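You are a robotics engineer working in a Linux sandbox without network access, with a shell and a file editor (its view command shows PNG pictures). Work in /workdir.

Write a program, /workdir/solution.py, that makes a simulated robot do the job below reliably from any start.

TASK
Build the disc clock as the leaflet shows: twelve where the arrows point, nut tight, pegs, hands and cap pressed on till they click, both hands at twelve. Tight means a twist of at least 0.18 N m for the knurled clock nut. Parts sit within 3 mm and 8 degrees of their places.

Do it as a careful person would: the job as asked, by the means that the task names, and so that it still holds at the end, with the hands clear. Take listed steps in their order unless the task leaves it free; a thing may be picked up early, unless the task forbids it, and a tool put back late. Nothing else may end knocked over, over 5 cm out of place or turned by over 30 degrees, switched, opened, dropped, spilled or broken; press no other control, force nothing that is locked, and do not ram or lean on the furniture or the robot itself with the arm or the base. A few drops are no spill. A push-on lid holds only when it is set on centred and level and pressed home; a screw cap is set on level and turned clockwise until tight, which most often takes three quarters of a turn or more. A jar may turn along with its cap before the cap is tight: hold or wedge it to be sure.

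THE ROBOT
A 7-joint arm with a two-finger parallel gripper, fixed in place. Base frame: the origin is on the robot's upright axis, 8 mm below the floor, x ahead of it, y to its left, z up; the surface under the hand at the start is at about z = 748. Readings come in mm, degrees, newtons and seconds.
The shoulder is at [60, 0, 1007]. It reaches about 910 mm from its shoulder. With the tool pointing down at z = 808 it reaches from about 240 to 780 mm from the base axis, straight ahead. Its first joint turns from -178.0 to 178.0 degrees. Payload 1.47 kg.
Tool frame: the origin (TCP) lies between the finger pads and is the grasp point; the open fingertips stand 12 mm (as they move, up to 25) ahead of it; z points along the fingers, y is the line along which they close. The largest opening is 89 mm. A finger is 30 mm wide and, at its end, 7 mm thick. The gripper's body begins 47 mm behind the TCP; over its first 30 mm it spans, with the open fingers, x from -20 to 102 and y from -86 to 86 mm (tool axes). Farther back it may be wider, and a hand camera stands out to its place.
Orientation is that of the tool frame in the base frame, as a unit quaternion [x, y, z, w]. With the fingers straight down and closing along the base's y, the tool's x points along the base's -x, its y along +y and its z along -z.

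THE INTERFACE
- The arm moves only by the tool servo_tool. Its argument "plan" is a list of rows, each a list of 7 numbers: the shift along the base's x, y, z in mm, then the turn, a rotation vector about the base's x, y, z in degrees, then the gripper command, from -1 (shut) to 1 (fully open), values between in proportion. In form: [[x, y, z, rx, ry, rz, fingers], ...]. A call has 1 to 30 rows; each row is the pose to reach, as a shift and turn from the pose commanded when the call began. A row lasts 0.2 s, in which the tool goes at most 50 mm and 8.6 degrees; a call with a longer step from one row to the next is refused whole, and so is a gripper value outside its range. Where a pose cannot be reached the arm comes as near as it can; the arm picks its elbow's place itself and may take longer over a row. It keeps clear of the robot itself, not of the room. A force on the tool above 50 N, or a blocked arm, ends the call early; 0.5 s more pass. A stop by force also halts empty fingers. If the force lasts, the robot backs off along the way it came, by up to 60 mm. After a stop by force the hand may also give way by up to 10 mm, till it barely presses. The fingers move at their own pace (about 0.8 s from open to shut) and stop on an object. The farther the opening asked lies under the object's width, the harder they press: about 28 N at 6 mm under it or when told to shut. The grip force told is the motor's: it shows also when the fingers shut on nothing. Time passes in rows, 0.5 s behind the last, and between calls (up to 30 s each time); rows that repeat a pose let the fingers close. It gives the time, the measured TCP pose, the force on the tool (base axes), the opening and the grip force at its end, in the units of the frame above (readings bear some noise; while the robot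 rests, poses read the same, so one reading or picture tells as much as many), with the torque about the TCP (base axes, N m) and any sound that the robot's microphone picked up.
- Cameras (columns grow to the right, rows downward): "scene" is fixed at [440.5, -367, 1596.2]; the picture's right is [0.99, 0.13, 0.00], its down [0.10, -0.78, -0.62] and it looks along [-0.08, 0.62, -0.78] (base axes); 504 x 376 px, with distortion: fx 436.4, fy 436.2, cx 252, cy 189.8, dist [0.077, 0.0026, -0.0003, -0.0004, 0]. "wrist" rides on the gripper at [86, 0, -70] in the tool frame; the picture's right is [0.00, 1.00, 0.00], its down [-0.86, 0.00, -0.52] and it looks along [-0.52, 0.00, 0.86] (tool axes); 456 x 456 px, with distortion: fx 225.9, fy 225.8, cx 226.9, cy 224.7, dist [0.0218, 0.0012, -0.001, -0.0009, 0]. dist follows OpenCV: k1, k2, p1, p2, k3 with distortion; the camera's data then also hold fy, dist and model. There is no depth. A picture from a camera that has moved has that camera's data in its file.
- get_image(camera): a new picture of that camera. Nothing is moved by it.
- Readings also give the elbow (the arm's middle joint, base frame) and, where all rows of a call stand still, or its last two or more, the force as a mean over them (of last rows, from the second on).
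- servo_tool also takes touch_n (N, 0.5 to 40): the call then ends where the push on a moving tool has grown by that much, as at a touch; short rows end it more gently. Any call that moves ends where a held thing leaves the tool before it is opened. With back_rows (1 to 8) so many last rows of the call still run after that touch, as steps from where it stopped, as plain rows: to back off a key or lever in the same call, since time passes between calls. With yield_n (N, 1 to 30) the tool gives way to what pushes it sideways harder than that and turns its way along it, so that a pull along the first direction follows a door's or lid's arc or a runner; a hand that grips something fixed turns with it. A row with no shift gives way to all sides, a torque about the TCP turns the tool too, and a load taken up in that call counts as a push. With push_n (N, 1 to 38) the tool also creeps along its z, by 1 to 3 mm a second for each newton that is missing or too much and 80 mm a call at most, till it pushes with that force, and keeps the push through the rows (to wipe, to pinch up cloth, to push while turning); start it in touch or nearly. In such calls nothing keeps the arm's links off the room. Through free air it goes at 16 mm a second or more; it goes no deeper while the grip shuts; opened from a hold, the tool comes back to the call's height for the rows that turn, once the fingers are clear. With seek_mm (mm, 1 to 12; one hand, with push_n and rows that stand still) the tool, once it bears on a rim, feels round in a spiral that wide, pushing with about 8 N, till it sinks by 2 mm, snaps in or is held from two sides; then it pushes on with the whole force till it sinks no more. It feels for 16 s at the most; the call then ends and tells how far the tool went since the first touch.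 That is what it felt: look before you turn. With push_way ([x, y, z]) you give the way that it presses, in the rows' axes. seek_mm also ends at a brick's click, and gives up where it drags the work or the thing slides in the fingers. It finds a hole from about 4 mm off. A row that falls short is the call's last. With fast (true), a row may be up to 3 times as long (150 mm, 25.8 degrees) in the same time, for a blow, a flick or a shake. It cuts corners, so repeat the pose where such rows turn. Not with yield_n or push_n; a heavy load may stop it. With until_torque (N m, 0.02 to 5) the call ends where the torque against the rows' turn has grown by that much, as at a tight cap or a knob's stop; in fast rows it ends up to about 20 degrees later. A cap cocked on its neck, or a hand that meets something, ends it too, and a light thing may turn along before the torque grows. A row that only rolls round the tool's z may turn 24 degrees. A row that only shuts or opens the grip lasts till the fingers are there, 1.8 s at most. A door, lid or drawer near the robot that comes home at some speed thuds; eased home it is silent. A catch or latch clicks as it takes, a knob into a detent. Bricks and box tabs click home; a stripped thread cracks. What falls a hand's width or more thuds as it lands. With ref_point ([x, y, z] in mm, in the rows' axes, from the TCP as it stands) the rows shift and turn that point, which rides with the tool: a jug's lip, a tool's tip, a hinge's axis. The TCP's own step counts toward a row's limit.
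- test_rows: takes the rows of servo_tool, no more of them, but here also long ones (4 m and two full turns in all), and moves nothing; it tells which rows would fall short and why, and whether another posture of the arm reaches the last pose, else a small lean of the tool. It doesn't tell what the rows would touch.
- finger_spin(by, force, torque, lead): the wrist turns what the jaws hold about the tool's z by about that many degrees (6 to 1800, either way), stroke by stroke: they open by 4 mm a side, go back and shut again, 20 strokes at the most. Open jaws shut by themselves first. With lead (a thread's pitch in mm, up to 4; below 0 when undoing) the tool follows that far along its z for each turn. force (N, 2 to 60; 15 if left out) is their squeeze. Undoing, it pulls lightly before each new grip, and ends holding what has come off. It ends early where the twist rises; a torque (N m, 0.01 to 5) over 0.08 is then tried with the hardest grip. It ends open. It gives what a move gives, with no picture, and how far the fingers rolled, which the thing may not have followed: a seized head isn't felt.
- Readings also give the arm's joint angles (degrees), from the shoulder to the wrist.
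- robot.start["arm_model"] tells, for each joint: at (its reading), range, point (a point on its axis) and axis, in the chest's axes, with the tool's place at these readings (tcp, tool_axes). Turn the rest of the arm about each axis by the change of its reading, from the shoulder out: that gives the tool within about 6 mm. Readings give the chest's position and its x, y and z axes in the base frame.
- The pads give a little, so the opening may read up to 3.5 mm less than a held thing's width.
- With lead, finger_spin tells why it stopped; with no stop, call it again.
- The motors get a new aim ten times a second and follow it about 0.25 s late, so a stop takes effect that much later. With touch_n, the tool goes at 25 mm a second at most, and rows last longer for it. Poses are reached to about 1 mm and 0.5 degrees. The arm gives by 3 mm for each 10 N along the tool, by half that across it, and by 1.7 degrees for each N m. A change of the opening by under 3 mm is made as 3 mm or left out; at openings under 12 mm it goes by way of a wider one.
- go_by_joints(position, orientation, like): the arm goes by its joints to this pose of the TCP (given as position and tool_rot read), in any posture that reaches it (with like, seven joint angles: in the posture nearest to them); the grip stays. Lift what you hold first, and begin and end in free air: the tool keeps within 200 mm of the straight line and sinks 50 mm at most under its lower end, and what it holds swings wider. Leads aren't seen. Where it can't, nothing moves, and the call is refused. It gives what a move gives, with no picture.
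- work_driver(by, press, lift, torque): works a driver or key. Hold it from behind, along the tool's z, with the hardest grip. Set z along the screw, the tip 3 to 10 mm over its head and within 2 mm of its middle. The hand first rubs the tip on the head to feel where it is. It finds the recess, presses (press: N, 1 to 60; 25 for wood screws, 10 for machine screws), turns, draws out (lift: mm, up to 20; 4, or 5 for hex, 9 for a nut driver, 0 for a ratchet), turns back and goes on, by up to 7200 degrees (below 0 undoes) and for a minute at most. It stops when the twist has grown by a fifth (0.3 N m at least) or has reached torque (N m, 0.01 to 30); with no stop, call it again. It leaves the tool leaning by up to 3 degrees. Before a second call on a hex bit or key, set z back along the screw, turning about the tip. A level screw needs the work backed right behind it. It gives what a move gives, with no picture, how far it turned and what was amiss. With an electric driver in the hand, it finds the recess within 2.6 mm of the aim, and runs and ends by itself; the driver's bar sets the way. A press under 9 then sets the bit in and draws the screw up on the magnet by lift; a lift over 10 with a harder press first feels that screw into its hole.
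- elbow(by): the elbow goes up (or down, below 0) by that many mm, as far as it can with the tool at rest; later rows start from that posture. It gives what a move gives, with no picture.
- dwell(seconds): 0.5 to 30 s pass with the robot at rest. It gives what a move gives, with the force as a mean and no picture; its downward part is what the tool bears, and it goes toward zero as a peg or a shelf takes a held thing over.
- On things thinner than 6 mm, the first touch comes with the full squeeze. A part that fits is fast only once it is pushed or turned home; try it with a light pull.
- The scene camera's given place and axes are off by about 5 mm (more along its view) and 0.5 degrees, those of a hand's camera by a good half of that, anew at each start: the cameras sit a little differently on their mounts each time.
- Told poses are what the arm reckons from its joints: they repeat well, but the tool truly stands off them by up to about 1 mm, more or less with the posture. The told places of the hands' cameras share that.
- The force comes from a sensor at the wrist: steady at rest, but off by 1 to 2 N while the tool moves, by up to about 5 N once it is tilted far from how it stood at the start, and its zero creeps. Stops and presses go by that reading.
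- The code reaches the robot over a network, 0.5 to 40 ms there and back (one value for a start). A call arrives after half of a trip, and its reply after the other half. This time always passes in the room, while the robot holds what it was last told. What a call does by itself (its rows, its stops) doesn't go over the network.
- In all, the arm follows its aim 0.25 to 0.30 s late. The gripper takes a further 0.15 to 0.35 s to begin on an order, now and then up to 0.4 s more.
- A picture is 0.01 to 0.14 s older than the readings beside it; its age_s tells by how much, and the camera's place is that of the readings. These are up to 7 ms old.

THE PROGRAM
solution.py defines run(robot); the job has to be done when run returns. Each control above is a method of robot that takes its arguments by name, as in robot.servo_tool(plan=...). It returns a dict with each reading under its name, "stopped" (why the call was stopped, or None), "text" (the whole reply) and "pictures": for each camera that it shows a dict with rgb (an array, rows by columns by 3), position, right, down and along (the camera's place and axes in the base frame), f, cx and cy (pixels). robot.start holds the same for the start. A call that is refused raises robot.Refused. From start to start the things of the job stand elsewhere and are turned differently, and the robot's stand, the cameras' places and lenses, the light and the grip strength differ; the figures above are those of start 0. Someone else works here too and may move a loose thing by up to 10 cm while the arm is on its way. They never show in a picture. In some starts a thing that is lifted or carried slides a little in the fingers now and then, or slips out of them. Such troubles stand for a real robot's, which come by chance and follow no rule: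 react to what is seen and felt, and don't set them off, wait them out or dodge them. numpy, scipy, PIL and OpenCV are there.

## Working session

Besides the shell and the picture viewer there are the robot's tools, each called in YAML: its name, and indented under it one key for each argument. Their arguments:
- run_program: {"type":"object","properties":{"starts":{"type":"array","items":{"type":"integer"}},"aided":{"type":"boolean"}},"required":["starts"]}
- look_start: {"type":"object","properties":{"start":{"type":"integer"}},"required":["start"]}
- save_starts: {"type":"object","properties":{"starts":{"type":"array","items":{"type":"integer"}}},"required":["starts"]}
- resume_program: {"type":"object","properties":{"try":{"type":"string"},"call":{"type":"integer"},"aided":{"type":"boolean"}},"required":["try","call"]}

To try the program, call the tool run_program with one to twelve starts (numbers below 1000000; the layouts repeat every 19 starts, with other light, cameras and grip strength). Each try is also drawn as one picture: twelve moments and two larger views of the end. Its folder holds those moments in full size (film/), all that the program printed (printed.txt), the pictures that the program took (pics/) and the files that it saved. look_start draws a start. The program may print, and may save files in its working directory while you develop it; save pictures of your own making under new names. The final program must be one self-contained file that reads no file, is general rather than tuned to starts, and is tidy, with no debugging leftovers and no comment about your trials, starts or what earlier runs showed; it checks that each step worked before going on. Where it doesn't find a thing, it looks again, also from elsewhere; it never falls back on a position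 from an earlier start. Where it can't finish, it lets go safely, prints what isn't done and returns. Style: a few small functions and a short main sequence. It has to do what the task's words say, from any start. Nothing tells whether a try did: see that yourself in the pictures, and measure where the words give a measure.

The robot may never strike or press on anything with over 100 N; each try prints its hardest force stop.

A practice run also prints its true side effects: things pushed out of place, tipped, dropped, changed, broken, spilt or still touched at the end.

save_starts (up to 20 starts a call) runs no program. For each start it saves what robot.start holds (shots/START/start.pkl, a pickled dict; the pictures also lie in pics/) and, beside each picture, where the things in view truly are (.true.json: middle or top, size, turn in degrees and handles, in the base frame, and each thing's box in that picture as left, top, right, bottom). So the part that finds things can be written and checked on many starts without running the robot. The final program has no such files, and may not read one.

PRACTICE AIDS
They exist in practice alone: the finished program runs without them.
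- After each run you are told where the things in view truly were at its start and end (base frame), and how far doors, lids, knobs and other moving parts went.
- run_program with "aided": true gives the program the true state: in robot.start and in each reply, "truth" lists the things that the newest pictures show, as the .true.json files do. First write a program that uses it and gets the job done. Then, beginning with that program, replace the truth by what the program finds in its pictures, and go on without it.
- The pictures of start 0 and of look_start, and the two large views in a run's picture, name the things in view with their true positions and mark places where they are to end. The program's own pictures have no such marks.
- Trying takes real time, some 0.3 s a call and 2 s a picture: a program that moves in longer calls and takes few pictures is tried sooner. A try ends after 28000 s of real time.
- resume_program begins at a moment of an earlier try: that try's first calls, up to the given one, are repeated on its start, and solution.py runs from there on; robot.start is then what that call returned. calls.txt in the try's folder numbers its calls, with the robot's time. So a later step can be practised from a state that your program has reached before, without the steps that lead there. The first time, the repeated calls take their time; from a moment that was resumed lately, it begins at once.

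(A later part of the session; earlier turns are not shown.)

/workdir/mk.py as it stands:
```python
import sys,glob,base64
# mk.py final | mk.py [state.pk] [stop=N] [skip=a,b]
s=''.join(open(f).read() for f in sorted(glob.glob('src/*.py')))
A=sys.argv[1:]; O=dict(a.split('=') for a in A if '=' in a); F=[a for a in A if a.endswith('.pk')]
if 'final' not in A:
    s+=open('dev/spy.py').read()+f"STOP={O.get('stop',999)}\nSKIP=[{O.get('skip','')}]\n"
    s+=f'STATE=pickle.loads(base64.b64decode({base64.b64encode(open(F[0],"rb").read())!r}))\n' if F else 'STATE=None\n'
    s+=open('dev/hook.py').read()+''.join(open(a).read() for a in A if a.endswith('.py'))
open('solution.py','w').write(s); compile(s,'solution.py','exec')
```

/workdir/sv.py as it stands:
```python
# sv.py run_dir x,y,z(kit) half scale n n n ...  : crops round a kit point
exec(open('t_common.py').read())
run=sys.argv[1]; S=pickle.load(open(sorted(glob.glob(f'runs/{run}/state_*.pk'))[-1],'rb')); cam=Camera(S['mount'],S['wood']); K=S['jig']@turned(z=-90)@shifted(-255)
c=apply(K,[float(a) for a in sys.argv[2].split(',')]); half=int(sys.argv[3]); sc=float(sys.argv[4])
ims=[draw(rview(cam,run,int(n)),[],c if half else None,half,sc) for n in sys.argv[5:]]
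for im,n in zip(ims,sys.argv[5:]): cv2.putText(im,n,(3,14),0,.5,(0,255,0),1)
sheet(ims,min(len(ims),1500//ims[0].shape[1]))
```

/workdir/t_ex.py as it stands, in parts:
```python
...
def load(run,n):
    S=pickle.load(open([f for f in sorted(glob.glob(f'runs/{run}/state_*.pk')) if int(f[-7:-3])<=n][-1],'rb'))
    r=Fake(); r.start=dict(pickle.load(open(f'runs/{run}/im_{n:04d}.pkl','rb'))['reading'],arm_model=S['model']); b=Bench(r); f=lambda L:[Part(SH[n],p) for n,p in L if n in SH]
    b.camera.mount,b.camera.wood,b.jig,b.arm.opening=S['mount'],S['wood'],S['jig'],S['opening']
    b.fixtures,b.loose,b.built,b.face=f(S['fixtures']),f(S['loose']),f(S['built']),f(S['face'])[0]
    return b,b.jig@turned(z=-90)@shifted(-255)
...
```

```bash
cd /workdir && ./L 024 200; sed -n '/^#785/,$p' runs/024_start1/log.txt | sed 's/<[^>]*>//' | cut -c1-200; python sv.py 024_start1 255,10,70 70 3 804 806 808
```

```text
##### runs/024_start1
=== mount [('minute hand', 0)] call 690 cpu 0 real 0
 fit inspect_spindle nut [ 0.2 -0.1  0.1]  m0.54
 best_fit minute hand [254.8  -0.   79.8] t13 y87 m0.68
on spindle minute hand [254.8  -0.   79.8] t13 y87 m0.68
 fit pick minute hand [ 0.1 -0.2  0. ]  m0.74
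picked sc0.52 o8 lean0 w9.6 at [-20.8   0.   18.1] <->
let go minute hand [ 115.3 -110.     5.9] t0 y106 m1.00 <->
examined minute hand [ 115.1 -110.2    4.4] t5 y106 m0.66 <true[-0.2  0.1 -0.7] t0> im 716
 fit pick minute hand [-0.2 -0.1  0. ]  m0.57
picked sc1.01 o12 lean0 w16.1 at [ 0.1 -0.  22.2] <true[-0.2  0.1 -1.2] t0>
 fit insert minute hand [-0.1 -0.3 -0. ]  m0.70
 push (10,) clicks 0 [255.5  -0.4  70.8] <->
let go minute hand [255.5  -0.4  74.3] t0 y90 m1.00 <->
 push (12, 17, 23, 30, 38) clicks 1 [255.5  -2.3 100.1] <blue  [254.4  20.6  64.2] in[23.1 -1.  35.7] tilt 0/0>
=== mount [('cap', 0)] call 738 cpu 1 real 108
 fit inspect_spindle nut [ 0.4  0.  -0.3]  m0.61
 best_fit cap [255.2  -0.6  85.5] t2 y88 m0.08
on spindle None
examined cap [496.1  63.6  10.3] t0 y-176 m0.84 <-> im 754
 fit pick cap [-0.2  0.2 -0. ] [-0.   0.   0.5] m0.82
picked sc0.85 o8 lean0 w12.8 at [-8.7 -0.  22. ] <->
 fit insert cap [-0. -0. -0.]  m0.89
 push (10,) clicks 1 [256.   -0.6  77.9] <->
let go cap [256.   -0.6  81.9] t0 y-140 m1.00 <->
 push (12, 17, 23, 30, 38) clicks 2 [255.8  -3.4 109.8] <blue  [255.4  20.5  64.2] in[23.9 -0.6 45.6] tilt 0/0>
END call 785 cpu 3 real 207
#785 image
END call 785 cpu 3 real 207Traceback (most recent call last):
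  File "/workdir/sv.py", line 5, in <module>
    ims=[draw(rview(cam,run,int(n)),[],c if half else None,half,sc) for n in sys.argv[5:]]
              ~~~~~^^^^^^^^^^^^^^^^
  File "<string>", line 27, in rview
FileNotFoundError: [Errno 2] No such file or directory: 'runs/024_start1/im_0804.pkl'
```

View /workdir/v/a.png

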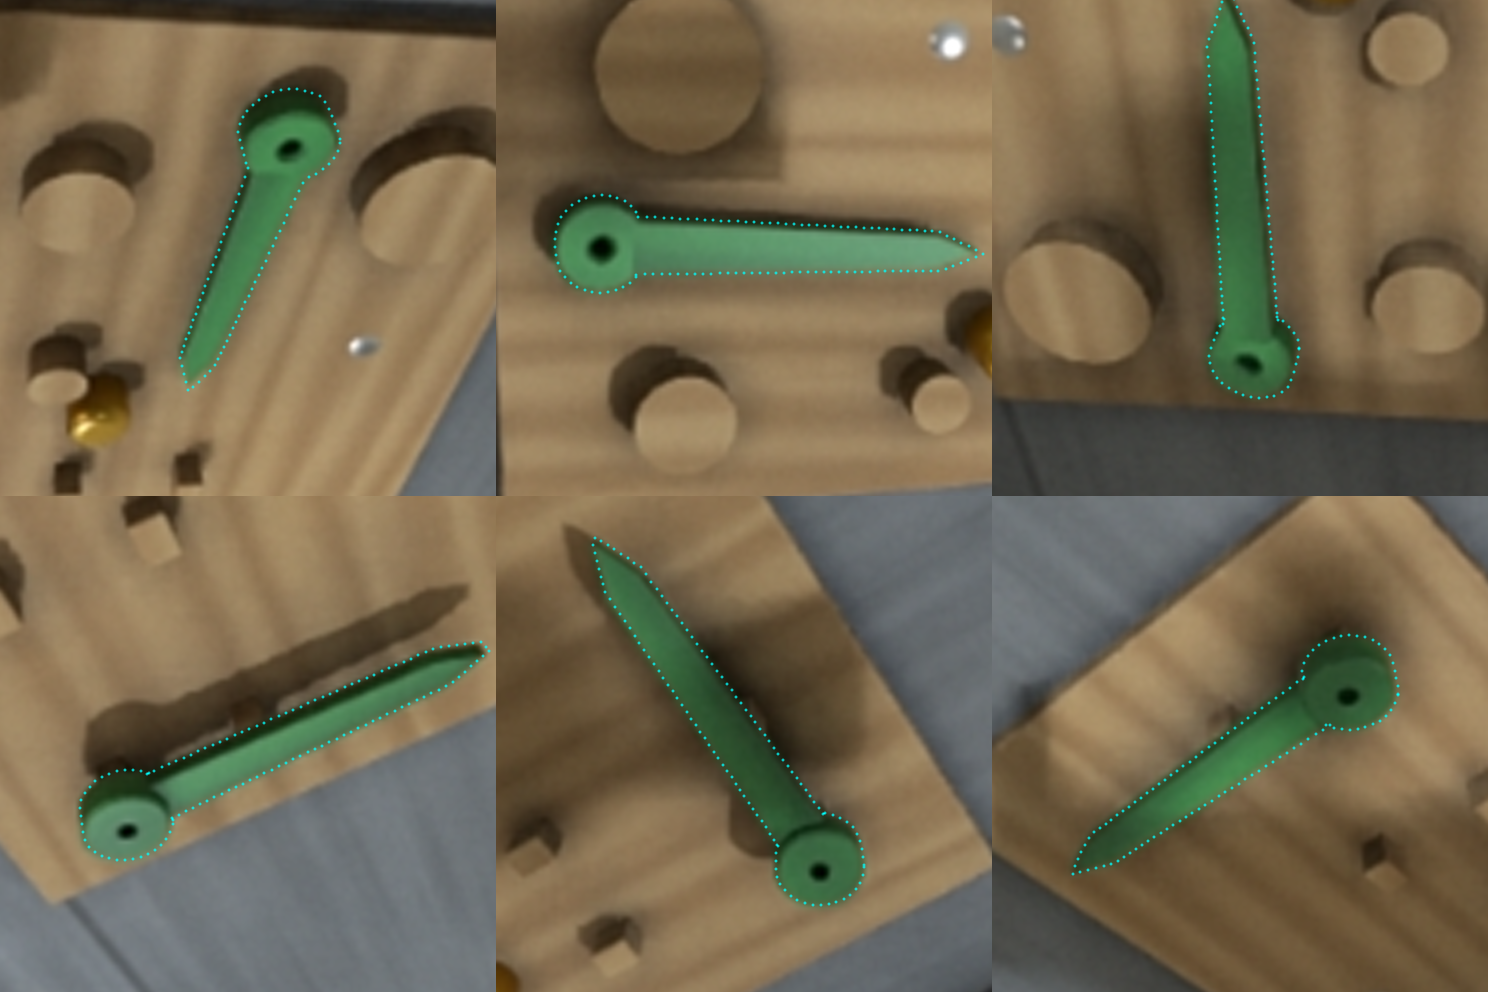

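```bash
cd /workdir && grep -n -E '^ *71[1-5]\b' runs/023_start1/calls.txt runs/024_start1/calls.txt | cut -c1-250; sed -n '2,5p;/^#722/,/^#738/p;/^#760/,/^#781/p' runs/024_start1/log.txt | sed 's/<[^>]*>//; s/.push_way.*yield_n.: 1//' | cut -c1-170; python sv.py 024_start1 255,10,70 70 3 781 783 785
```

```text
runs/023_start1/calls.txt:711:711 1312.6 s servo_tool
runs/023_start1/calls.txt:712:712 1313.8 s servo_tool
runs/023_start1/calls.txt:713:713 1315.2 s go_by_joints
runs/023_start1/calls.txt:714:714 1317.4 s servo_tool
runs/023_start1/calls.txt:715:715 1319.9 s go_by_joints
runs/024_start1/calls.txt:711:711 1312.6 s servo_tool
runs/024_start1/calls.txt:712:712 1313.8 s servo_tool
runs/024_start1/calls.txt:713:713 1316.1 s go_by_joints
runs/024_start1/calls.txt:714:714 1319.1 s servo_tool
runs/024_start1/calls.txt:715:715 1321.7 s go_by_joints
#691 servo {'plan': 3} t1319 [254.9  -0.2 126.6] F [-0.1  0.3 -0.6] w 88.8 q [4 0 1]  
#692 go_by {'like': [5.1, -3.9, 0.0, 137.9, -0.0, 45.9, 97.1]} t1322 [275.7  -3.4 130. ] F [ 0.1  0.3 -0.5] w 88.8 q [ 6  0 97]  
#693 image
#694 go_by {'like': [8.0, 0.4, 0.0, 133.0, 0.0, 46.6, 0.0]} t1324 [253.8  21.5 130. ] F [-0.1  0.1 -0.8] w 88.8 q [5 0 0]  
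#722 servo {'plan': 3} t1370 [ 114.6 -110.1   77.9] F [-0.3  0.1 -0.4] w 16.1 q [ 0  0 10]  
#723 go_by {'like': [8.0, -3.1, 0.0, 137.8, 0.1, 45.1, 1.5]} t1372 [254.   -0.1 126.1] F [-0.1  0.3 -0.3] w 16.1 q [-12  -1   2]  
#724 image
 fit insert minute hand [-0.1 -0.3 -0. ]  m0.70
#725 servo {'plan': 4} t1374 [256.2  -0.2 110.2] F [-0.2  0.1 -0.5] w 16.1 q [-12   0   2]  
#726 servo {'plan': 9, 'touch_n': 3} t1376 [255.2   0.3 105.5] F [-0.1  0.2 -0.2] w 16.1 q [-12   0   1]  stopped in row 6: the force on the tool changed by as much as wa
#727 servo {'plan': 7, 'push_n': 10, } t1378 [255.    0.7  96.2] F [-0.2  0.5  9.7] w 16.1 q [-12   0   1]  
#728 servo {'plan': 7, 'push_n': 1, } t1379 [255.5  -0.6  96.5] F [-0.7  1.   0.2] w 16.1 q [-12   0   2]  
 push (10,) clicks 0 [255.5  -0.4  70.8] 
#729 servo {'plan': 3} t1381 [255.5  -1.   96.2] F [-0.2  0.1 -0.5] w 24.0 q [-12   0   2]  
let go minute hand [255.5  -0.4  74.3] t0 y90 m1.00 
#730 servo {'plan': 2} t1382 [255.   -1.  121.6] F [-0.5  0.4 -0.9] w 24.0 q [-11  -1   2]  
#731 servo {'plan': 3} t1384 [254.9  -1.  121.6] F [-0.5  0.3 -0.9] w 7.9 q [-11  -1   2]  
#732 go_by {'like': [7.9, -3.8, 0.0, 137.2, -0.0, 46.7, 1.5]} t1385 [255.2  -0.4 133.7] F [-0.5  0.5 -0.6] w 7.9 q [-11  -1   2]  
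#733 servo {'plan': 4} t1386 [255.3  -0.8 108.6] F [-0.3  0.1 -0.3] w 7.9 q [-11   0   2]  
#734 servo {'plan': 5, 'touch_n': 2} t1388 [255.5  -0.4 101.1] F [-0.  -0.2  0.3] w 7.9 q [-11   0   2]  stopped in row 5: the force on the tool changed by as much as was
#735 servo {'plan': 7, 'push_n': 12, } t1390 [255.2   0.8 100.6] F [ 0.1 -0.5 11.6] w 7.9 q [-11   0   2]  
#736 servo {'plan': 7, 'push_n': 17, } t1392 [255.5   0.7  99.8] F [ 0.8 -1.4 17.1] w 7.9 q [-11   0   1]  heard: snap
#737 servo {'plan': 7, 'push_n': 1, } t1394 [255.5  -2.3 100.1] F [-0.1  0.4  0.5] w 7.9 q [-11   0   1]  
 push (12, 17, 23, 30, 38) clicks 1 [255.5  -2.3 100.1] 
#738 servo {'plan': 3} t1396 [255.5  -2.3 100.1] F [-0.2  0.4 -0.3] w 19.9 q [-11   0   1]  
#760 servo {'plan': 3} t1428 [501.2  70.6  32.4] F [-0.2  0.2 -0.3] w 12.8 q [ 1  0 11]  
picked sc0.85 o8 lean0 w12.8 at [-8.7 -0.  22. ] 
#761 servo {'plan': 5} t1430 [500.8  70.5 112.5] F [-0.4  0.1 -0.4] w 12.8 q [ 1  0 11]  
#762 go_by {'like': [7.8, -1.5, 0.0, 135.9, 0.2, 45.5, 1.7]} t1431 [254.3   8.3 126.3] F [-0.2  0.1 -0.7] w 12.8 q [5 1 2]  
#763 image
 fit insert cap [-0. -0. -0.]  m0.89
#764 servo {'plan': 4} t1433 [256.2   8.4 110.4] F [-0.1  0.1 -0.6] w 12.8 q [5 0 2]  
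#765 servo {'plan': 6, 'touch_n': 3} t1434 [255.6   8.6 105.1] F [ 0.3  0.4 -0.3] w 12.8 q [5 0 2]  stopped in row 6: the force on the tool changed by as much as was aske
#766 servo {'plan': 7, 'push_n': 10, } t1436 [256.1   9.4 103.5] F [-0.3  0.4  9.1] w 12.8 q [5 0 2]  
#767 servo {'plan': 7, 'push_n': 1, } t1438 [256.1   8.2 103.9] F [0.4 0.7 2.4] w 12.8 q [5 0 2]  
 push (10,) clicks 1 [256.   -0.6  77.9] 
#768 servo {'plan': 3} t1440 [255.9   8.  102.9] F [ 0.1  0.3 -0.6] w 21.1 q [5 0 2]  
let go cap [256.   -0.6  81.9] t0 y-140 m1.00 
#769 servo {'plan': 2} t1441 [255.6   8.2 128.5] F [-0.1  0.2 -0.5] w 21.1 q [5 0 2]  
#770 servo {'plan': 3} t1443 [255.7   8.3 128.5] F [ 0.   0.1 -0.6] w 0.0 q [5 0 2]  
#771 go_by {'like': [7.9, -4.9, 0.0, 136.5, -0.0, 48.4, 1.9]} t1444 [256.1  -0.9 143.4] F [-0.2  0.2 -0.4] w 0.0 q [5 1 1]  
#772 servo {'plan': 4} t1445 [255.7  -0.4 118.3] F [-0.3  0.  -0.6] w 0.0 q [5 0 2]  
#773 servo {'plan': 5, 'touch_n': 2} t1447 [256.    0.2 111.1] F [ 0.   0.2 -0.1] w 0.0 q [5 0 2]  stopped in row 5: the force on the tool changed by as much as was asked
#774 servo {'plan': 7, 'push_n': 12, } t1449 [256.    0.7 110.8] F [-0.1 -0.3 11. ] w 0.0 q [5 0 2]  
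#775 servo {'plan': 7, 'push_n': 17, } t1451 [255.7   0.7 110.4] F [ 0.7 -1.7 18. ] w 0.0 q [5 0 2]  
#776 servo {'plan': 7, 'push_n': 23, } t1453 [255.9   0.6 109.5] F [-0.6  0.3 20.2] w 0.0 q [5 0 2]  heard: snap
#777 servo {'plan': 7, 'push_n': 1, } t1455 [255.8  -3.4 109.8] F [-0.8  1.9  1.8] w 0.0 q [5 0 2]  
 push (12, 17, 23, 30, 38) clicks 2 [255.8  -3.4 109.8] 
#778 servo {'plan': 2} t1456 [255.6  -4.4 134. ] F [-0.2  0.  -0.6] w 0.0 q [5 1 1]  
#779 servo {'plan': 3} t1458 [255.6  -4.2 134.3] F [-0.2  0.1 -0.5] w 88.8 q [5 1 1]  
#780 go_by {'like': [8.2, -9.2, 0.0, 131.5, -0.0, 57.6, 100.2]} t1461 [253.8   0.6 196.7] F [-0.1 -0.1 -0.2] w 88.8 q [  5   1 100]  
#781 image
```

View /workdir/v/a.png

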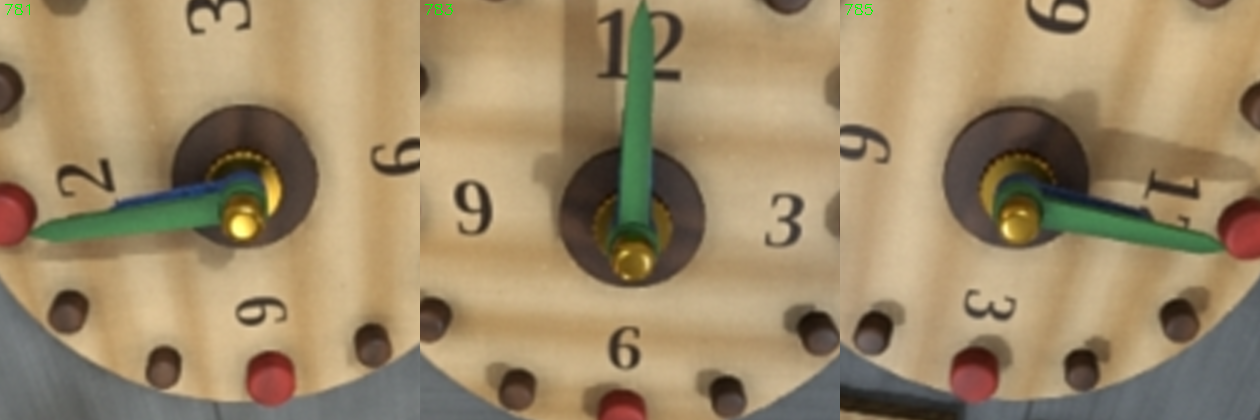

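```bash
cd /workdir
df -h . | tail -1; du -sh runs/022_start1 runs; python mk.py
```

```text
/dev/vda        252G  2.5G   79G   4% /
169M	runs/022_start1
921M	runs
```

run_program:
  starts: [21,22,24,25,26,27,29,30,32,33,35,37]
  aided: true

```text
start 21: the program ran to its end; ended at 557 s after 393 calls; force stops 0; side effects: none; picture: runs/025_start21/film.png
truly, at the start (base frame, mm): clock face middle [407.0, 263.0, 781.0], turned -88.0 degrees; brown centre disc middle [542.0, -167.0, 766.0], turned -88.0 degrees; small brown peg middle [329.0, -127.0, 756.0], turned 136.0 degrees; small brown peg middle [302.0, -217.0, 764.0], turned -88.0 degrees; small brown peg middle [239.0, -244.0, 756.0], turned 131.0 degrees; small brown peg middle [254.0, -319.0, 756.0], turned -153.0 degrees; small brown peg middle [350.0, -165.0, 764.0], turned -88.0 degrees; small brown peg middle [352.0, -215.0, 764.0], turned -88.0 degrees; small brown peg middle [354.0, -265.0, 764.0], turned -88.0 degrees; small brown peg middle [356.0, -315.0, 764.0], turned -88.0 degrees; large red peg middle [289.0, -24.0, 758.0], turned 40.0 degrees; large red peg middle [402.0, -213.0, 764.0], turned -88.0 degrees; large red peg middle [451.0, -278.0, 758.0], turned 53.0 degrees; large red peg middle [406.0, -313.0, 764.0], turned -88.0 degrees; knurled clock nut middle [476.0, -179.0, 766.0], turned -89.0 degrees; short blue hour hand middle [508.0, -259.0, 766.0], turned -88.0 degrees
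truly, at the end (base frame, mm): clock face middle [416.0, 9.0, 787.0], turned -87.0 degrees; brown centre disc middle [416.0, 9.0, 797.0], turned 80.0 degrees; small brown peg middle [329.0, -127.0, 756.0], turned 136.0 degrees; small brown peg middle [302.0, -217.0, 764.0], turned -88.0 degrees; small brown peg middle [239.0, -244.0, 756.0], turned 131.0 degrees; small brown peg middle [254.0, -319.0, 756.0], turned -153.0 degrees; small brown peg middle [350.0, -165.0, 764.0], turned -88.0 degrees; small brown peg middle [352.0, -215.0, 764.0], turned -88.0 degrees; small brown peg middle [354.0, -265.0, 764.0], turned -88.0 degrees; small brown peg middle [356.0, -315.0, 764.0], turned -88.0 degrees; large red peg middle [289.0, -24.0, 758.0], turned 40.0 degrees; large red peg middle [402.0, -213.0, 764.0], turned -88.0 degrees; large red peg middle [451.0, -278.0, 758.0], turned 53.0 degrees; large red peg middle [406.0, -313.0, 764.0], turned -88.0 degrees; knurled clock nut middle [455.0, -387.0, 762.0], turned 13.0 degrees; short blue hour hand middle [508.0, -259.0, 766.0], turned -88.0 degrees
Not done: no nut is to be seen

start 22: the program ran to its end; ended at 296 s after 159 calls; force stops 0; side effects: none; picture: runs/025_start22/film.png
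truly, at the start (base frame, mm): clock face middle [295.0, 503.0, 774.0], turned -39.0 degrees; brown centre disc middle [705.0, 317.0, 759.0], turned -39.0 degrees; small brown peg middle [409.0, 254.0, 749.0], turned -95.0 degrees; small brown peg middle [471.0, 139.0, 749.0], turned -162.0 degrees; small brown peg middle [621.0, 73.0, 757.0], turned -39.0 degrees; small brown peg middle [703.0, 17.0, 749.0], turned 28.0 degrees; small brown peg middle [440.0, 218.0, 749.0], turned -124.0 degrees; small brown peg middle [614.0, 143.0, 757.0], turned -39.0 degrees; small brown peg middle [653.0, 111.0, 757.0], turned -39.0 degrees; small brown peg middle [691.0, 79.0, 757.0], turned -39.0 degrees; large red peg middle [634.0, 243.0, 752.0], turned -42.0 degrees; large red peg middle [646.0, 182.0, 757.0], turned -39.0 degrees; large red peg middle [684.0, 150.0, 757.0], turned -39.0 degrees; large red peg middle [723.0, 118.0, 757.0], turned -39.0 degrees; knurled clock nut middle [665.0, 268.0, 760.0], turned -39.0 degrees; short blue hour hand middle [759.0, 237.0, 760.0], turned -45.0 degrees
truly, at the end (base frame, mm): clock face middle [491.0, 341.0, 780.0], turned -41.0 degrees; brown centre disc middle [491.0, 341.0, 790.0], turned 116.0 degrees; small brown peg middle [527.0, 187.0, 749.0], turned 117.0 degrees; small brown peg middle [471.0, 139.0, 749.0], turned -162.0 degrees; small brown peg middle [621.0, 73.0, 757.0], turned -39.0 degrees; small brown peg middle [703.0, 17.0, 749.0], turned 28.0 degrees; small brown peg middle [440.0, 218.0, 749.0], turned -124.0 degrees; small brown peg middle [614.0, 143.0, 757.0], turned -39.0 degrees; small brown peg middle [653.0, 111.0, 757.0], turned -39.0 degrees; small brown peg middle [691.0, 79.0, 757.0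], turned -39.0 degrees; large red peg middle [634.0, 243.0, 752.0], turned -42.0 degrees; large red peg middle [646.0, 182.0, 757.0], turned -39.0 degrees; large red peg middle [684.0, 150.0, 757.0], turned -39.0 degrees; large red peg middle [723.0, 118.0, 757.0], turned -39.0 degrees; knurled clock nut middle [492.0, 341.0, 800.0], turned 149.0 degrees; short blue hour hand middle [759.0, 237.0, 760.0], turned -45.0 degrees
Not done: there is no free way

start 24: the program ran to its end; ended at 278 s after 143 calls; force stops 0; side effects: none; picture: runs/025_start24/film.png
truly, at the start (base frame, mm): clock face middle [239.0, 538.0, 764.0], turned -40.0 degrees; brown centre disc middle [649.0, 349.0, 748.0], turned -38.0 degrees; small brown peg middle [307.0, 260.0, 738.0], turned -168.0 degrees; small brown peg middle [525.0, 139.0, 746.0], turned -40.0 degrees; small brown peg middle [531.0, 87.0, 738.0], turned 160.0 degrees; small brown peg middle [602.0, 75.0, 746.0], turned -40.0 degrees; small brown peg middle [386.0, 245.0, 738.0], turned 37.0 degrees; small brown peg middle [556.0, 177.0, 746.0], turned -40.0 degrees; small brown peg middle [595.0, 145.0, 746.0], turned -40.0 degrees; small brown peg middle [633.0, 113.0, 746.0], turned -40.0 degrees; large red peg middle [576.0, 270.0, 740.0], turned 161.0 degrees; large red peg middle [588.0, 216.0, 746.0], turned -40.0 degrees; large red peg middle [627.0, 184.0, 746.0], turned -40.0 degrees; large red peg middle [665.0, 152.0, 746.0], turned -40.0 degrees; knurled clock nut middle [609.0, 303.0, 749.0], turned -43.0 degrees; short blue hour hand middle [697.0, 264.0, 749.0], turned -43.0 degrees
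truly, at the end (base frame, mm): clock face middle [434.0, 374.0, 769.0], turned -40.0 degrees; brown centre disc middle [434.0, 374.0, 780.0], turned 126.0 degrees; small brown peg middle [307.0, 260.0, 738.0], turned -168.0 degrees; small brown peg middle [525.0, 139.0, 746.0], turned -40.0 degrees; small brown peg middle [531.0, 87.0, 738.0], turned 160.0 degrees; small brown peg middle [602.0, 75.0, 746.0], turned -40.0 degrees; small brown peg middle [386.0, 245.0, 738.0], turned 37.0 degrees; small brown peg middle [556.0, 177.0, 746.0], turned -40.0 degrees; small brown peg middle [595.0, 145.0, 746.0], turned -40.0 degrees; small brown peg middle [633.0, 113.0, 746.0], turned -40.0 degrees; large red peg middle [576.0, 270.0, 740.0], turned 161.0 degrees; large red peg middle [588.0, 216.0, 746.0], turned -40.0 degrees; large red peg middle [627.0, 184.0, 746.0], turned -40.0 degrees; large red peg middle [665.0, 152.0, 746.0], turned -40.0 degrees; knurled clock nut middle [435.0, 375.0, 789.0], turned 153.0 degrees; short blue hour hand middle [697.0, 264.0, 749.0], turned -43.0 degrees
Not done: there is no free way

start 25: the program ran to its end; ended at 111 s after 76 calls; force stops 0; side effects: none; picture: runs/025_start25/film.png
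truly, at the start (base frame, mm): clock face middle [121.0, 515.0, 763.0], turned -39.0 degrees; brown centre disc middle [533.0, 334.0, 747.0], turned -39.0 degrees; small brown peg middle [327.0, 183.0, 737.0], turned -85.0 degrees; small brown peg middle [393.0, 88.0, 737.0], turned -94.0 degrees; small brown peg middle [430.0, 56.0, 737.0], turned -159.0 degrees; small brown peg middle [506.0, 26.0, 737.0], turned -42.0 degrees; small brown peg middle [251.0, 232.0, 737.0], turned 101.0 degrees; small brown peg middle [444.0, 159.0, 745.0], turned -39.0 degrees; small brown peg middle [483.0, 128.0, 745.0], turned -39.0 degrees; small brown peg middle [573.0, 96.0, 737.0], turned -173.0 degrees; large red peg middle [422.0, 294.0, 739.0], turned 110.0 degrees; large red peg middle [475.0, 198.0, 745.0], turned -39.0 degrees; large red peg middle [528.0, 209.0, 739.0], turned -32.0 degrees; large red peg middle [633.0, 120.0, 739.0], turned -3.0 degrees; knurled clock nut middle [494.0, 285.0, 748.0], turned -39.0 degrees; short blue hour hand middle [587.0, 238.0, 743.0], turned -42.0 degrees
truly, at the end (base frame, mm): clock face middle [121.0, 515.0, 763.0], turned -39.0 degrees; brown centre disc middle [533.0, 334.0, 747.0], turned -39.0 degrees; small brown peg middle [327.0, 183.0, 737.0], turned -85.0 degrees; small brown peg middle [393.0, 88.0, 737.0], turned -94.0 degrees; small brown peg middle [430.0, 56.0, 737.0], turned -159.0 degrees; small brown peg middle [506.0, 26.0, 737.0], turned -42.0 degrees; small brown peg middle [251.0, 232.0, 737.0], turned 101.0 degrees; small brown peg middle [444.0, 159.0, 745.0], turned -39.0 degrees; small brown peg middle [483.0, 128.0, 745.0], turned -39.0 degrees; small brown peg middle [573.0, 96.0, 737.0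], turned -173.0 degrees; large red peg middle [575.0, 35.0, 740.0], turned 70.0 degrees; large red peg middle [475.0, 198.0, 745.0], turned -39.0 degrees; large red peg middle [528.0, 209.0, 739.0], turned -32.0 degrees; large red peg middle [633.0, 120.0, 739.0], turned -3.0 degrees; knurled clock nut middle [494.0, 285.0, 748.0], turned -39.0 degrees; short blue hour hand middle [587.0, 238.0, 743.0], turned -42.0 degrees
Not done: the arm refused a move: it found no way there; nothing moved

start 26: the program ran to its end; ended at 274 s after 142 calls; force stops 0; side effects: none; picture: runs/025_start26/film.png
truly, at the start (base frame, mm): clock face middle [217.0, 533.0, 766.0], turned -43.0 degrees; brown centre disc middle [609.0, 327.0, 750.0], turned -41.0 degrees; small brown peg middle [367.0, 221.0, 740.0], turned -11.0 degrees; small brown peg middle [457.0, 86.0, 740.0], turned -59.0 degrees; small brown peg middle [515.0, 83.0, 748.0], turned -43.0 degrees; small brown peg middle [656.0, 22.0, 740.0], turned -97.0 degrees; small brown peg middle [476.0, 188.0, 748.0], turned -43.0 degrees; small brown peg middle [513.0, 154.0, 748.0], turned -43.0 degrees; small brown peg middle [550.0, 120.0, 748.0], turned -43.0 degrees; small brown peg middle [718.0, 122.0, 740.0], turned -84.0 degrees; large red peg middle [539.0, 244.0, 742.0], turned -90.0 degrees; large red peg middle [547.0, 190.0, 748.0], turned -43.0 degrees; large red peg middle [624.0, 175.0, 742.0], turned -140.0 degrees; large red peg middle [665.0, 149.0, 746.0], turned -150.0 degrees; knurled clock nut middle [572.0, 275.0, 751.0], turned -43.0 degrees; short blue hour hand middle [655.0, 232.0, 751.0], turned -43.0 degrees
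truly, at the end (base frame, mm): clock face middle [402.0, 358.0, 771.0], turned -43.0 degrees; brown centre disc middle [403.0, 358.0, 782.0], turned 125.0 degrees; small brown peg middle [367.0, 221.0, 740.0], turned -11.0 degrees; small brown peg middle [457.0, 86.0, 740.0], turned -59.0 degrees; small brown peg middle [515.0, 83.0, 748.0], turned -43.0 degrees; small brown peg middle [656.0, 22.0, 740.0], turned -97.0 degrees; small brown peg middle [476.0, 188.0, 748.0], turned -43.0 degrees; small brown peg middle [513.0, 154.0, 748.0], turned -43.0 degrees; small brown peg middle [550.0, 120.0, 748.0], turned -43.0 degrees; small brown peg middle [718.0, 122.0, 740.0], turned -84.0 degrees; large red peg middle [539.0, 244.0, 742.0], turned -90.0 degrees; large red peg middle [547.0, 190.0, 748.0], turned -43.0 degrees; large red peg middle [624.0, 175.0, 742.0], turned -140.0 degrees; large red peg middle [665.0, 149.0, 746.0], turned -150.0 degrees; knurled clock nut middle [403.0, 358.0, 791.0], turned 150.0 degrees; short blue hour hand middle [655.0, 232.0, 751.0], turned -43.0 degrees
Not done: there is no free way

start 27: the program ran to its end; ended at 107 s after 77 calls; force stops 0; side effects: none; picture: runs/025_start27/film.png
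truly, at the start (base frame, mm): clock face middle [202.0, 519.0, 775.0], turned -44.0 degrees; brown centre disc middle [597.0, 303.0, 759.0], turned -44.0 degrees; small brown peg middle [378.0, 155.0, 749.0], turned -110.0 degrees; small brown peg middle [458.0, 101.0, 757.0], turned -44.0 degrees; small brown peg middle [431.0, 41.0, 749.0], turned -145.0 degrees; small brown peg middle [603.0, -14.0, 749.0], turned -66.0 degrees; small brown peg middle [328.0, 190.0, 749.0], turned 137.0 degrees; small brown peg middle [493.0, 137.0, 757.0], turned -44.0 degrees; small brown peg middle [529.0, 102.0, 757.0], turned -44.0 degrees; small brown peg middle [605.0, 56.0, 749.0], turned 93.0 degrees; large red peg middle [426.0, 248.0, 752.0], turned 180.0 degrees; large red peg middle [528.0, 173.0, 757.0], turned -44.0 degrees; large red peg middle [592.0, 160.0, 752.0], turned -16.0 degrees; large red peg middle [672.0, 93.0, 752.0], turned -178.0 degrees; knurled clock nut middle [553.0, 258.0, 760.0], turned -44.0 degrees; short blue hour hand middle [645.0, 207.0, 755.0], turned -46.0 degrees
truly, at the end (base frame, mm): clock face middle [202.0, 519.0, 775.0], turned -44.0 degrees; brown centre disc middle [597.0, 303.0, 759.0], turned -44.0 degrees; small brown peg middle [378.0, 155.0, 749.0], turned -110.0 degrees; small brown peg middle [458.0, 101.0, 757.0], turned -44.0 degrees; small brown peg middle [431.0, 41.0, 749.0], turned -145.0 degrees; small brown peg middle [603.0, -14.0, 749.0], turned -66.0 degrees; small brown peg middle [328.0, 190.0, 749.0], turned 137.0 degrees; small brown peg middle [493.0, 137.0, 757.0], turned -44.0 degrees; small brown peg middle [529.0, 102.0, 757.0], turned -44.0 degrees; small brown peg middle [605.0, 56.0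, 749.0], turned 93.0 degrees; large red peg middle [653.0, 16.0, 752.0], turned -141.0 degrees; large red peg middle [528.0, 173.0, 757.0], turned -44.0 degrees; large red peg middle [592.0, 160.0, 752.0], turned -16.0 degrees; large red peg middle [672.0, 93.0, 752.0], turned -178.0 degrees; knurled clock nut middle [553.0, 258.0, 760.0], turned -44.0 degrees; short blue hour hand middle [645.0, 207.0, 755.0], turned -46.0 degrees
Not done: the arm refused a move: it found no way there; nothing moved

start 29: the program ran to its end; ended at 883 s after 459 calls; force stops 0; side effects: none; picture: runs/025_start29/film.png
truly, at the start (base frame, mm): clock face middle [438.0, 202.0, 773.0], turned -85.0 degrees; brown centre disc middle [588.0, -228.0, 757.0], turned -90.0 degrees; small brown peg middle [330.0, -89.0, 747.0], turned 150.0 degrees; small brown peg middle [294.0, -143.0, 747.0], turned -152.0 degrees; small brown peg middle [290.0, -281.0, 747.0], turned 10.0 degrees; small brown peg middle [330.0, -458.0, 747.0], turned -44.0 degrees; small brown peg middle [398.0, -228.0, 755.0], turned -85.0 degrees; small brown peg middle [402.0, -278.0, 755.0], turned -85.0 degrees; small brown peg middle [406.0, -328.0, 755.0], turned -85.0 degrees; small brown peg middle [569.0, -430.0, 747.0], turned -23.0 degrees; large red peg middle [447.0, -224.0, 755.0], turned -85.0 degrees; large red peg middle [490.0, -264.0, 750.0], turned -40.0 degrees; large red peg middle [456.0, -323.0, 755.0], turned -85.0 degrees; large red peg middle [494.0, -366.0, 750.0], turned -109.0 degrees; knurled clock nut middle [527.0, -227.0, 758.0], turned -85.0 degrees; short blue hour hand middle [584.0, -328.0, 750.0], turned -87.0 degrees
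truly, at the end (base frame, mm): clock face middle [458.0, -52.0, 778.0], turned -85.0 degrees; brown centre disc middle [458.0, -52.0, 789.0], turned 67.0 degrees; small brown peg middle [375.0, -59.0, 807.0], turned -105.0 degrees; small brown peg middle [394.0, 94.0, 747.0], turned -75.0 degrees; small brown peg middle [290.0, -281.0, 747.0], turned 10.0 degrees; small brown peg middle [330.0, -458.0, 747.0], turned -44.0 degrees; small brown peg middle [398.0, -228.0, 755.0], turned -85.0 degrees; small brown peg middle [402.0, -278.0, 755.0], turned -85.0 degrees; small brown peg middle [406.0, -328.0, 755.0], turned -85.0 degrees; small brown peg middle [569.0, -430.0, 747.0], turned -23.0 degrees; large red peg middle [541.0, -45.0, 790.0], turned -93.0 degrees; large red peg middle [465.0, -135.0, 789.0], turned -55.0 degrees; large red peg middle [375.0, -59.0, 789.0], turned -44.0 degrees; large red peg middle [451.0, 31.0, 789.0], turned -92.0 degrees; knurled clock nut middle [458.0, -52.0, 796.0], turned -65.0 degrees; short blue hour hand middle [584.0, -328.0, 750.0], turned -87.0 degrees
Not done: the arm refused a move: it found no way there; nothing moved

start 30: the program ran to its end; ended at 153 s after 97 calls; force stops 0; side effects: none; picture: runs/025_start30/film.png
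truly, at the start (base frame, mm): clock face middle [422.0, 160.0, 777.0], turned -88.0 degrees; brown centre disc middle [559.0, -274.0, 762.0], turned -85.0 degrees; small brown peg middle [279.0, -276.0, 752.0], turned 178.0 degrees; small brown peg middle [281.0, -330.0, 752.0], turned -139.0 degrees; small brown peg middle [280.0, -377.0, 752.0], turned 174.0 degrees; small brown peg middle [317.0, -419.0, 760.0], turned -88.0 degrees; small brown peg middle [456.0, -206.0, 752.0], turned 47.0 degrees; small brown peg middle [363.0, -317.0, 760.0], turned -88.0 degrees; small brown peg middle [365.0, -367.0, 760.0], turned -88.0 degrees; small brown peg middle [367.0, -417.0, 760.0], turned -88.0 degrees; large red peg middle [314.0, -125.0, 754.0], turned -34.0 degrees; large red peg middle [328.0, -217.0, 754.0], turned 71.0 degrees; large red peg middle [415.0, -366.0, 760.0], turned -88.0 degrees; large red peg middle [417.0, -416.0, 760.0], turned -88.0 degrees; knurled clock nut middle [494.0, -283.0, 762.0], turned -89.0 degrees; short blue hour hand middle [543.0, -375.0, 754.0], turned -85.0 degrees
truly, at the end (base frame, mm): clock face middle [430.0, -94.0, 783.0], turned -88.0 degrees; brown centre disc middle [559.0, -274.0, 762.0], turned -85.0 degrees; small brown peg middle [279.0, -276.0, 752.0], turned 178.0 degrees; small brown peg middle [281.0, -330.0, 752.0], turned -139.0 degrees; small brown peg middle [280.0, -377.0, 752.0], turned 174.0 degrees; small brown peg middle [317.0, -419.0, 760.0], turned -88.0 degrees; small brown peg middle [365.0, -498.0, 752.0], turned -153.0 degrees; small brown peg middle [363.0, -317.0, 760.0], turned -88.0 degrees; small brown peg middle [365.0, -367.0, 760.0], turned -88.0 degrees; small brown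 peg middle [367.0, -417.0, 760.0], turned -88.0 degrees; large red peg middle [536.0, 40.0, 754.0], turned 138.0 degrees; large red peg middle [328.0, -217.0, 754.0], turned 71.0 degrees; large red peg middle [415.0, -366.0, 760.0], turned -88.0 degrees; large red peg middle [417.0, -416.0, 760.0], turned -88.0 degrees; knurled clock nut middle [494.0, -283.0, 762.0], turned -89.0 degrees; short blue hour hand middle [543.0, -375.0, 754.0], turned -85.0 degrees
Not done: there is no free way

start 32: the program ran to its end; ended at 273 s after 143 calls; force stops 0; side effects: none; picture: runs/025_start32/film.png
truly, at the start (base frame, mm): clock face middle [342.0, 505.0, 770.0], turned -52.0 degrees; brown centre disc middle [704.0, 237.0, 755.0], turned -52.0 degrees; small brown peg middle [481.0, 75.0, 745.0], turned 105.0 degrees; small brown peg middle [529.0, 6.0, 745.0], turned -165.0 degrees; small brown peg middle [570.0, 16.0, 753.0], turned -52.0 degrees; small brown peg middle [661.0, -130.0, 745.0], turned 174.0 degrees; small brown peg middle [547.0, 126.0, 753.0], turned -52.0 degrees; small brown peg middle [578.0, 86.0, 753.0], turned -52.0 degrees; small brown peg middle [610.0, 47.0, 753.0], turned -52.0 degrees; small brown peg middle [741.0, 17.0, 745.0], turned -149.0 degrees; large red peg middle [491.0, 166.0, 747.0], turned 122.0 degrees; large red peg middle [618.0, 118.0, 753.0], turned -52.0 degrees; large red peg middle [649.0, 78.0, 753.0], turned -52.0 degrees; large red peg middle [702.0, 81.0, 747.0], turned 142.0 degrees; knurled clock nut middle [655.0, 198.0, 756.0], turned -52.0 degrees; short blue hour hand middle [755.0, 145.0, 747.0], turned -49.0 degrees
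truly, at the end (base frame, mm): clock face middle [499.0, 305.0, 776.0], turned -52.0 degrees; brown centre disc middle [500.0, 305.0, 786.0], turned 121.0 degrees; small brown peg middle [481.0, 75.0, 745.0], turned 105.0 degrees; small brown peg middle [529.0, 6.0, 745.0], turned -165.0 degrees; small brown peg middle [570.0, 16.0, 753.0], turned -52.0 degrees; small brown peg middle [661.0, -130.0, 745.0], turned 174.0 degrees; small brown peg middle [547.0, 126.0, 753.0], turned -52.0 degrees; small brown peg middle [578.0, 86.0, 753.0], turned -52.0 degrees; small brown peg middle [610.0, 47.0, 753.0], turned -52.0 degrees; small brown peg middle [741.0, 17.0, 745.0], turned -149.0 degrees; large red peg middle [491.0, 166.0, 747.0], turned 122.0 degrees; large red peg middle [618.0, 118.0, 753.0], turned -52.0 degrees; large red peg middle [649.0, 78.0, 753.0], turned -52.0 degrees; large red peg middle [702.0, 81.0, 747.0], turned 142.0 degrees; knurled clock nut middle [500.0, 305.0, 796.0], turned 150.0 degrees; short blue hour hand middle [755.0, 145.0, 747.0], turned -49.0 degrees
Not done: there is no free way

start 33: the program ran to its end; ended at 877 s after 462 calls; force stops 0; side effects: clock peg6 is still touched; picture: runs/025_start33/film.png
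truly, at the start (base frame, mm): clock face middle [244.0, 445.0, 773.0], turned -50.0 degrees; brown centre disc middle [610.0, 187.0, 757.0], turned -44.0 degrees; small brown peg middle [389.0, 114.0, 747.0], turned 120.0 degrees; small brown peg middle [439.0, -47.0, 747.0], turned -175.0 degrees; small brown peg middle [484.0, -38.0, 755.0], turned -50.0 degrees; small brown peg middle [659.0, -115.0, 747.0], turned -114.0 degrees; small brown peg middle [455.0, 110.0, 749.0], turned 63.0 degrees; small brown peg middle [490.0, 32.0, 755.0], turned -50.0 degrees; small brown peg middle [522.0, -6.0, 755.0], turned -50.0 degrees; small brown peg middle [556.0, -90.0, 747.0], turned 102.0 degrees; large red peg middle [551.0, 240.0, 749.0], turned 127.0 degrees; large red peg middle [528.0, 64.0, 755.0], turned -50.0 degrees; large red peg middle [560.0, 26.0, 755.0], turned -50.0 degrees; large red peg middle [660.0, -30.0, 749.0], turned 32.0 degrees; knurled clock nut middle [564.0, 145.0, 758.0], turned -50.0 degrees; short blue hour hand middle [648.0, 82.0, 753.0], turned -56.0 degrees
truly, at the end (base frame, mm): clock face middle [407.0, 249.0, 778.0], turned -51.0 degrees; brown centre disc middle [407.0, 249.0, 789.0], turned 124.0 degrees; small brown peg middle [389.0, 114.0, 747.0], turned 120.0 degrees; small brown peg middle [439.0, -47.0, 747.0], turned -175.0 degrees; small brown peg middle [484.0, -38.0, 755.0], turned -50.0 degrees; small brown peg middle [659.0, -115.0, 747.0], turned -114.0 degrees; small brown peg middle [455.0, 110.0, 749.0], turned 63.0 degrees; small brown peg middle [490.0, 32.0, 755.0], turned -50.0 degrees; small brown peg middle [522.0, -6.0, 755.0], turned -50.0 degrees; small brown peg middle [556.0, -90.0, 747.0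], turned 102.0 degrees; large red peg middle [471.0, 301.0, 789.0], turned -118.0 degrees; large red peg middle [162.0, 63.0, 55.0], turned 139.0 degrees; large red peg middle [455.0, 183.0, 795.0], turned -116.0 degrees; large red peg middle [685.0, -64.0, 750.0], turned -166.0 degrees; knurled clock nut middle [407.0, 249.0, 796.0], turned -47.0 degrees; short blue hour hand middle [648.0, 82.0, 753.0], turned -56.0 degrees
Not done: the red peg did not click

start 35: the program ran to its end; ended at 298 s after 159 calls; force stops 0; side effects: none; picture: runs/025_start35/film.png
truly, at the start (base frame, mm): clock face middle [343.0, 451.0, 778.0], turned -46.0 degrees; brown centre disc middle [728.0, 217.0, 762.0], turned -46.0 degrees; small brown peg middle [525.0, 88.0, 752.0], turned -108.0 degrees; small brown peg middle [581.0, 21.0, 760.0], turned -46.0 degrees; small brown peg middle [616.0, -15.0, 760.0], turned -46.0 degrees; small brown peg middle [696.0, -147.0, 752.0], turned -150.0 degrees; small brown peg middle [583.0, 92.0, 760.0], turned -46.0 degrees; small brown peg middle [617.0, 55.0, 760.0], turned -46.0 degrees; small brown peg middle [652.0, 19.0, 760.0], turned -46.0 degrees; small brown peg middle [686.0, -17.0, 760.0], turned -46.0 degrees; large red peg middle [582.0, 173.0, 755.0], turned -125.0 degrees; large red peg middle [692.0, 116.0, 755.0], turned 169.0 degrees; large red peg middle [721.0, 83.0, 755.0], turned 171.0 degrees; large red peg middle [756.0, -32.0, 755.0], turned 146.0 degrees; knurled clock nut middle [685.0, 177.0, 763.0], turned -59.0 degrees; short blue hour hand middle [764.0, 125.0, 763.0], turned -46.0 degrees
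truly, at the end (base frame, mm): clock face middle [519.0, 265.0, 783.0], turned -47.0 degrees; brown centre disc middle [519.0, 265.0, 794.0], turned 115.0 degrees; small brown peg middle [525.0, 88.0, 752.0], turned -108.0 degrees; small brown peg middle [581.0, 21.0, 760.0], turned -46.0 degrees; small brown peg middle [616.0, -15.0, 760.0], turned -46.0 degrees; small brown peg middle [696.0, -147.0, 752.0], turned -150.0 degrees; small brown peg middle [583.0, 92.0, 760.0], turned -46.0 degrees; small brown peg middle [617.0, 55.0, 760.0], turned -46.0 degrees; small brown peg middle [652.0, 19.0, 760.0], turned -46.0 degrees; small brown peg middle [686.0, -17.0, 760.0], turned -46.0 degrees; large red peg middle [537.0, 117.0, 755.0], turned -158.0 degrees; large red peg middle [692.0, 116.0, 755.0], turned 169.0 degrees; large red peg middle [721.0, 83.0, 755.0], turned 171.0 degrees; large red peg middle [756.0, -32.0, 755.0], turned 146.0 degrees; knurled clock nut middle [519.0, 265.0, 804.0], turned 120.0 degrees; short blue hour hand middle [764.0, 125.0, 763.0], turned -46.0 degrees
Not done: there is no free way

start 37: the program ran to its end; ended at 82 s after 61 calls; force stops 0; side effects: none; picture: runs/025_start37/film.png
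truly, at the start (base frame, mm): clock face middle [138.0, 526.0, 770.0], turned -42.0 degrees; brown centre disc middle [539.0, 322.0, 755.0], turned -44.0 degrees; small brown peg middle [302.0, 221.0, 745.0], turned -87.0 degrees; small brown peg middle [380.0, 83.0, 745.0], turned 65.0 degrees; small brown peg middle [416.0, 35.0, 745.0], turned 111.0 degrees; small brown peg middle [464.0, 0.0, 745.0], turned -101.0 degrees; small brown peg middle [345.0, 204.0, 745.0], turned -2.0 degrees; small brown peg middle [444.0, 155.0, 752.0], turned -42.0 degrees; small brown peg middle [482.0, 122.0, 752.0], turned -42.0 degrees; small brown peg middle [519.0, 89.0, 752.0], turned -42.0 degrees; large red peg middle [429.0, 273.0, 747.0], turned -149.0 degrees; large red peg middle [522.0, 203.0, 747.0], turned -60.0 degrees; large red peg middle [558.0, 164.0, 746.0], turned -48.0 degrees; large red peg middle [594.0, 145.0, 747.0], turned 139.0 degrees; knurled clock nut middle [500.0, 278.0, 756.0], turned -42.0 degrees; short blue hour hand middle [592.0, 230.0, 750.0], turned -49.0 degrees
truly, at the end (base frame, mm): clock face middle [138.0, 526.0, 770.0], turned -42.0 degrees; brown centre disc middle [539.0, 322.0, 755.0], turned -44.0 degrees; small brown peg middle [302.0, 221.0, 745.0], turned -87.0 degrees; small brown peg middle [380.0, 83.0, 745.0], turned 65.0 degrees; small brown peg middle [416.0, 35.0, 745.0], turned 111.0 degrees; small brown peg middle [464.0, 0.0, 745.0], turned -101.0 degrees; small brown peg middle [345.0, 204.0, 745.0], turned -2.0 degrees; small brown peg middle [444.0, 155.0, 752.0], turned -42.0 degrees; small brown peg middle [482.0, 122.0, 752.0], turned -42.0 degrees; small brown peg middle [519.0, 89.0, 752.0],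 turned -42.0 degrees; large red peg middle [429.0, 273.0, 747.0], turned -149.0 degrees; large red peg middle [522.0, 203.0, 747.0], turned -60.0 degrees; large red peg middle [558.0, 164.0, 746.0], turned -48.0 degrees; large red peg middle [594.0, 145.0, 747.0], turned 139.0 degrees; knurled clock nut middle [500.0, 278.0, 756.0], turned -42.0 degrees; short blue hour hand middle [592.0, 230.0, 750.0], turned -49.0 degrees
Not done: the arm refused a move: it found no way there; nothing moved
```

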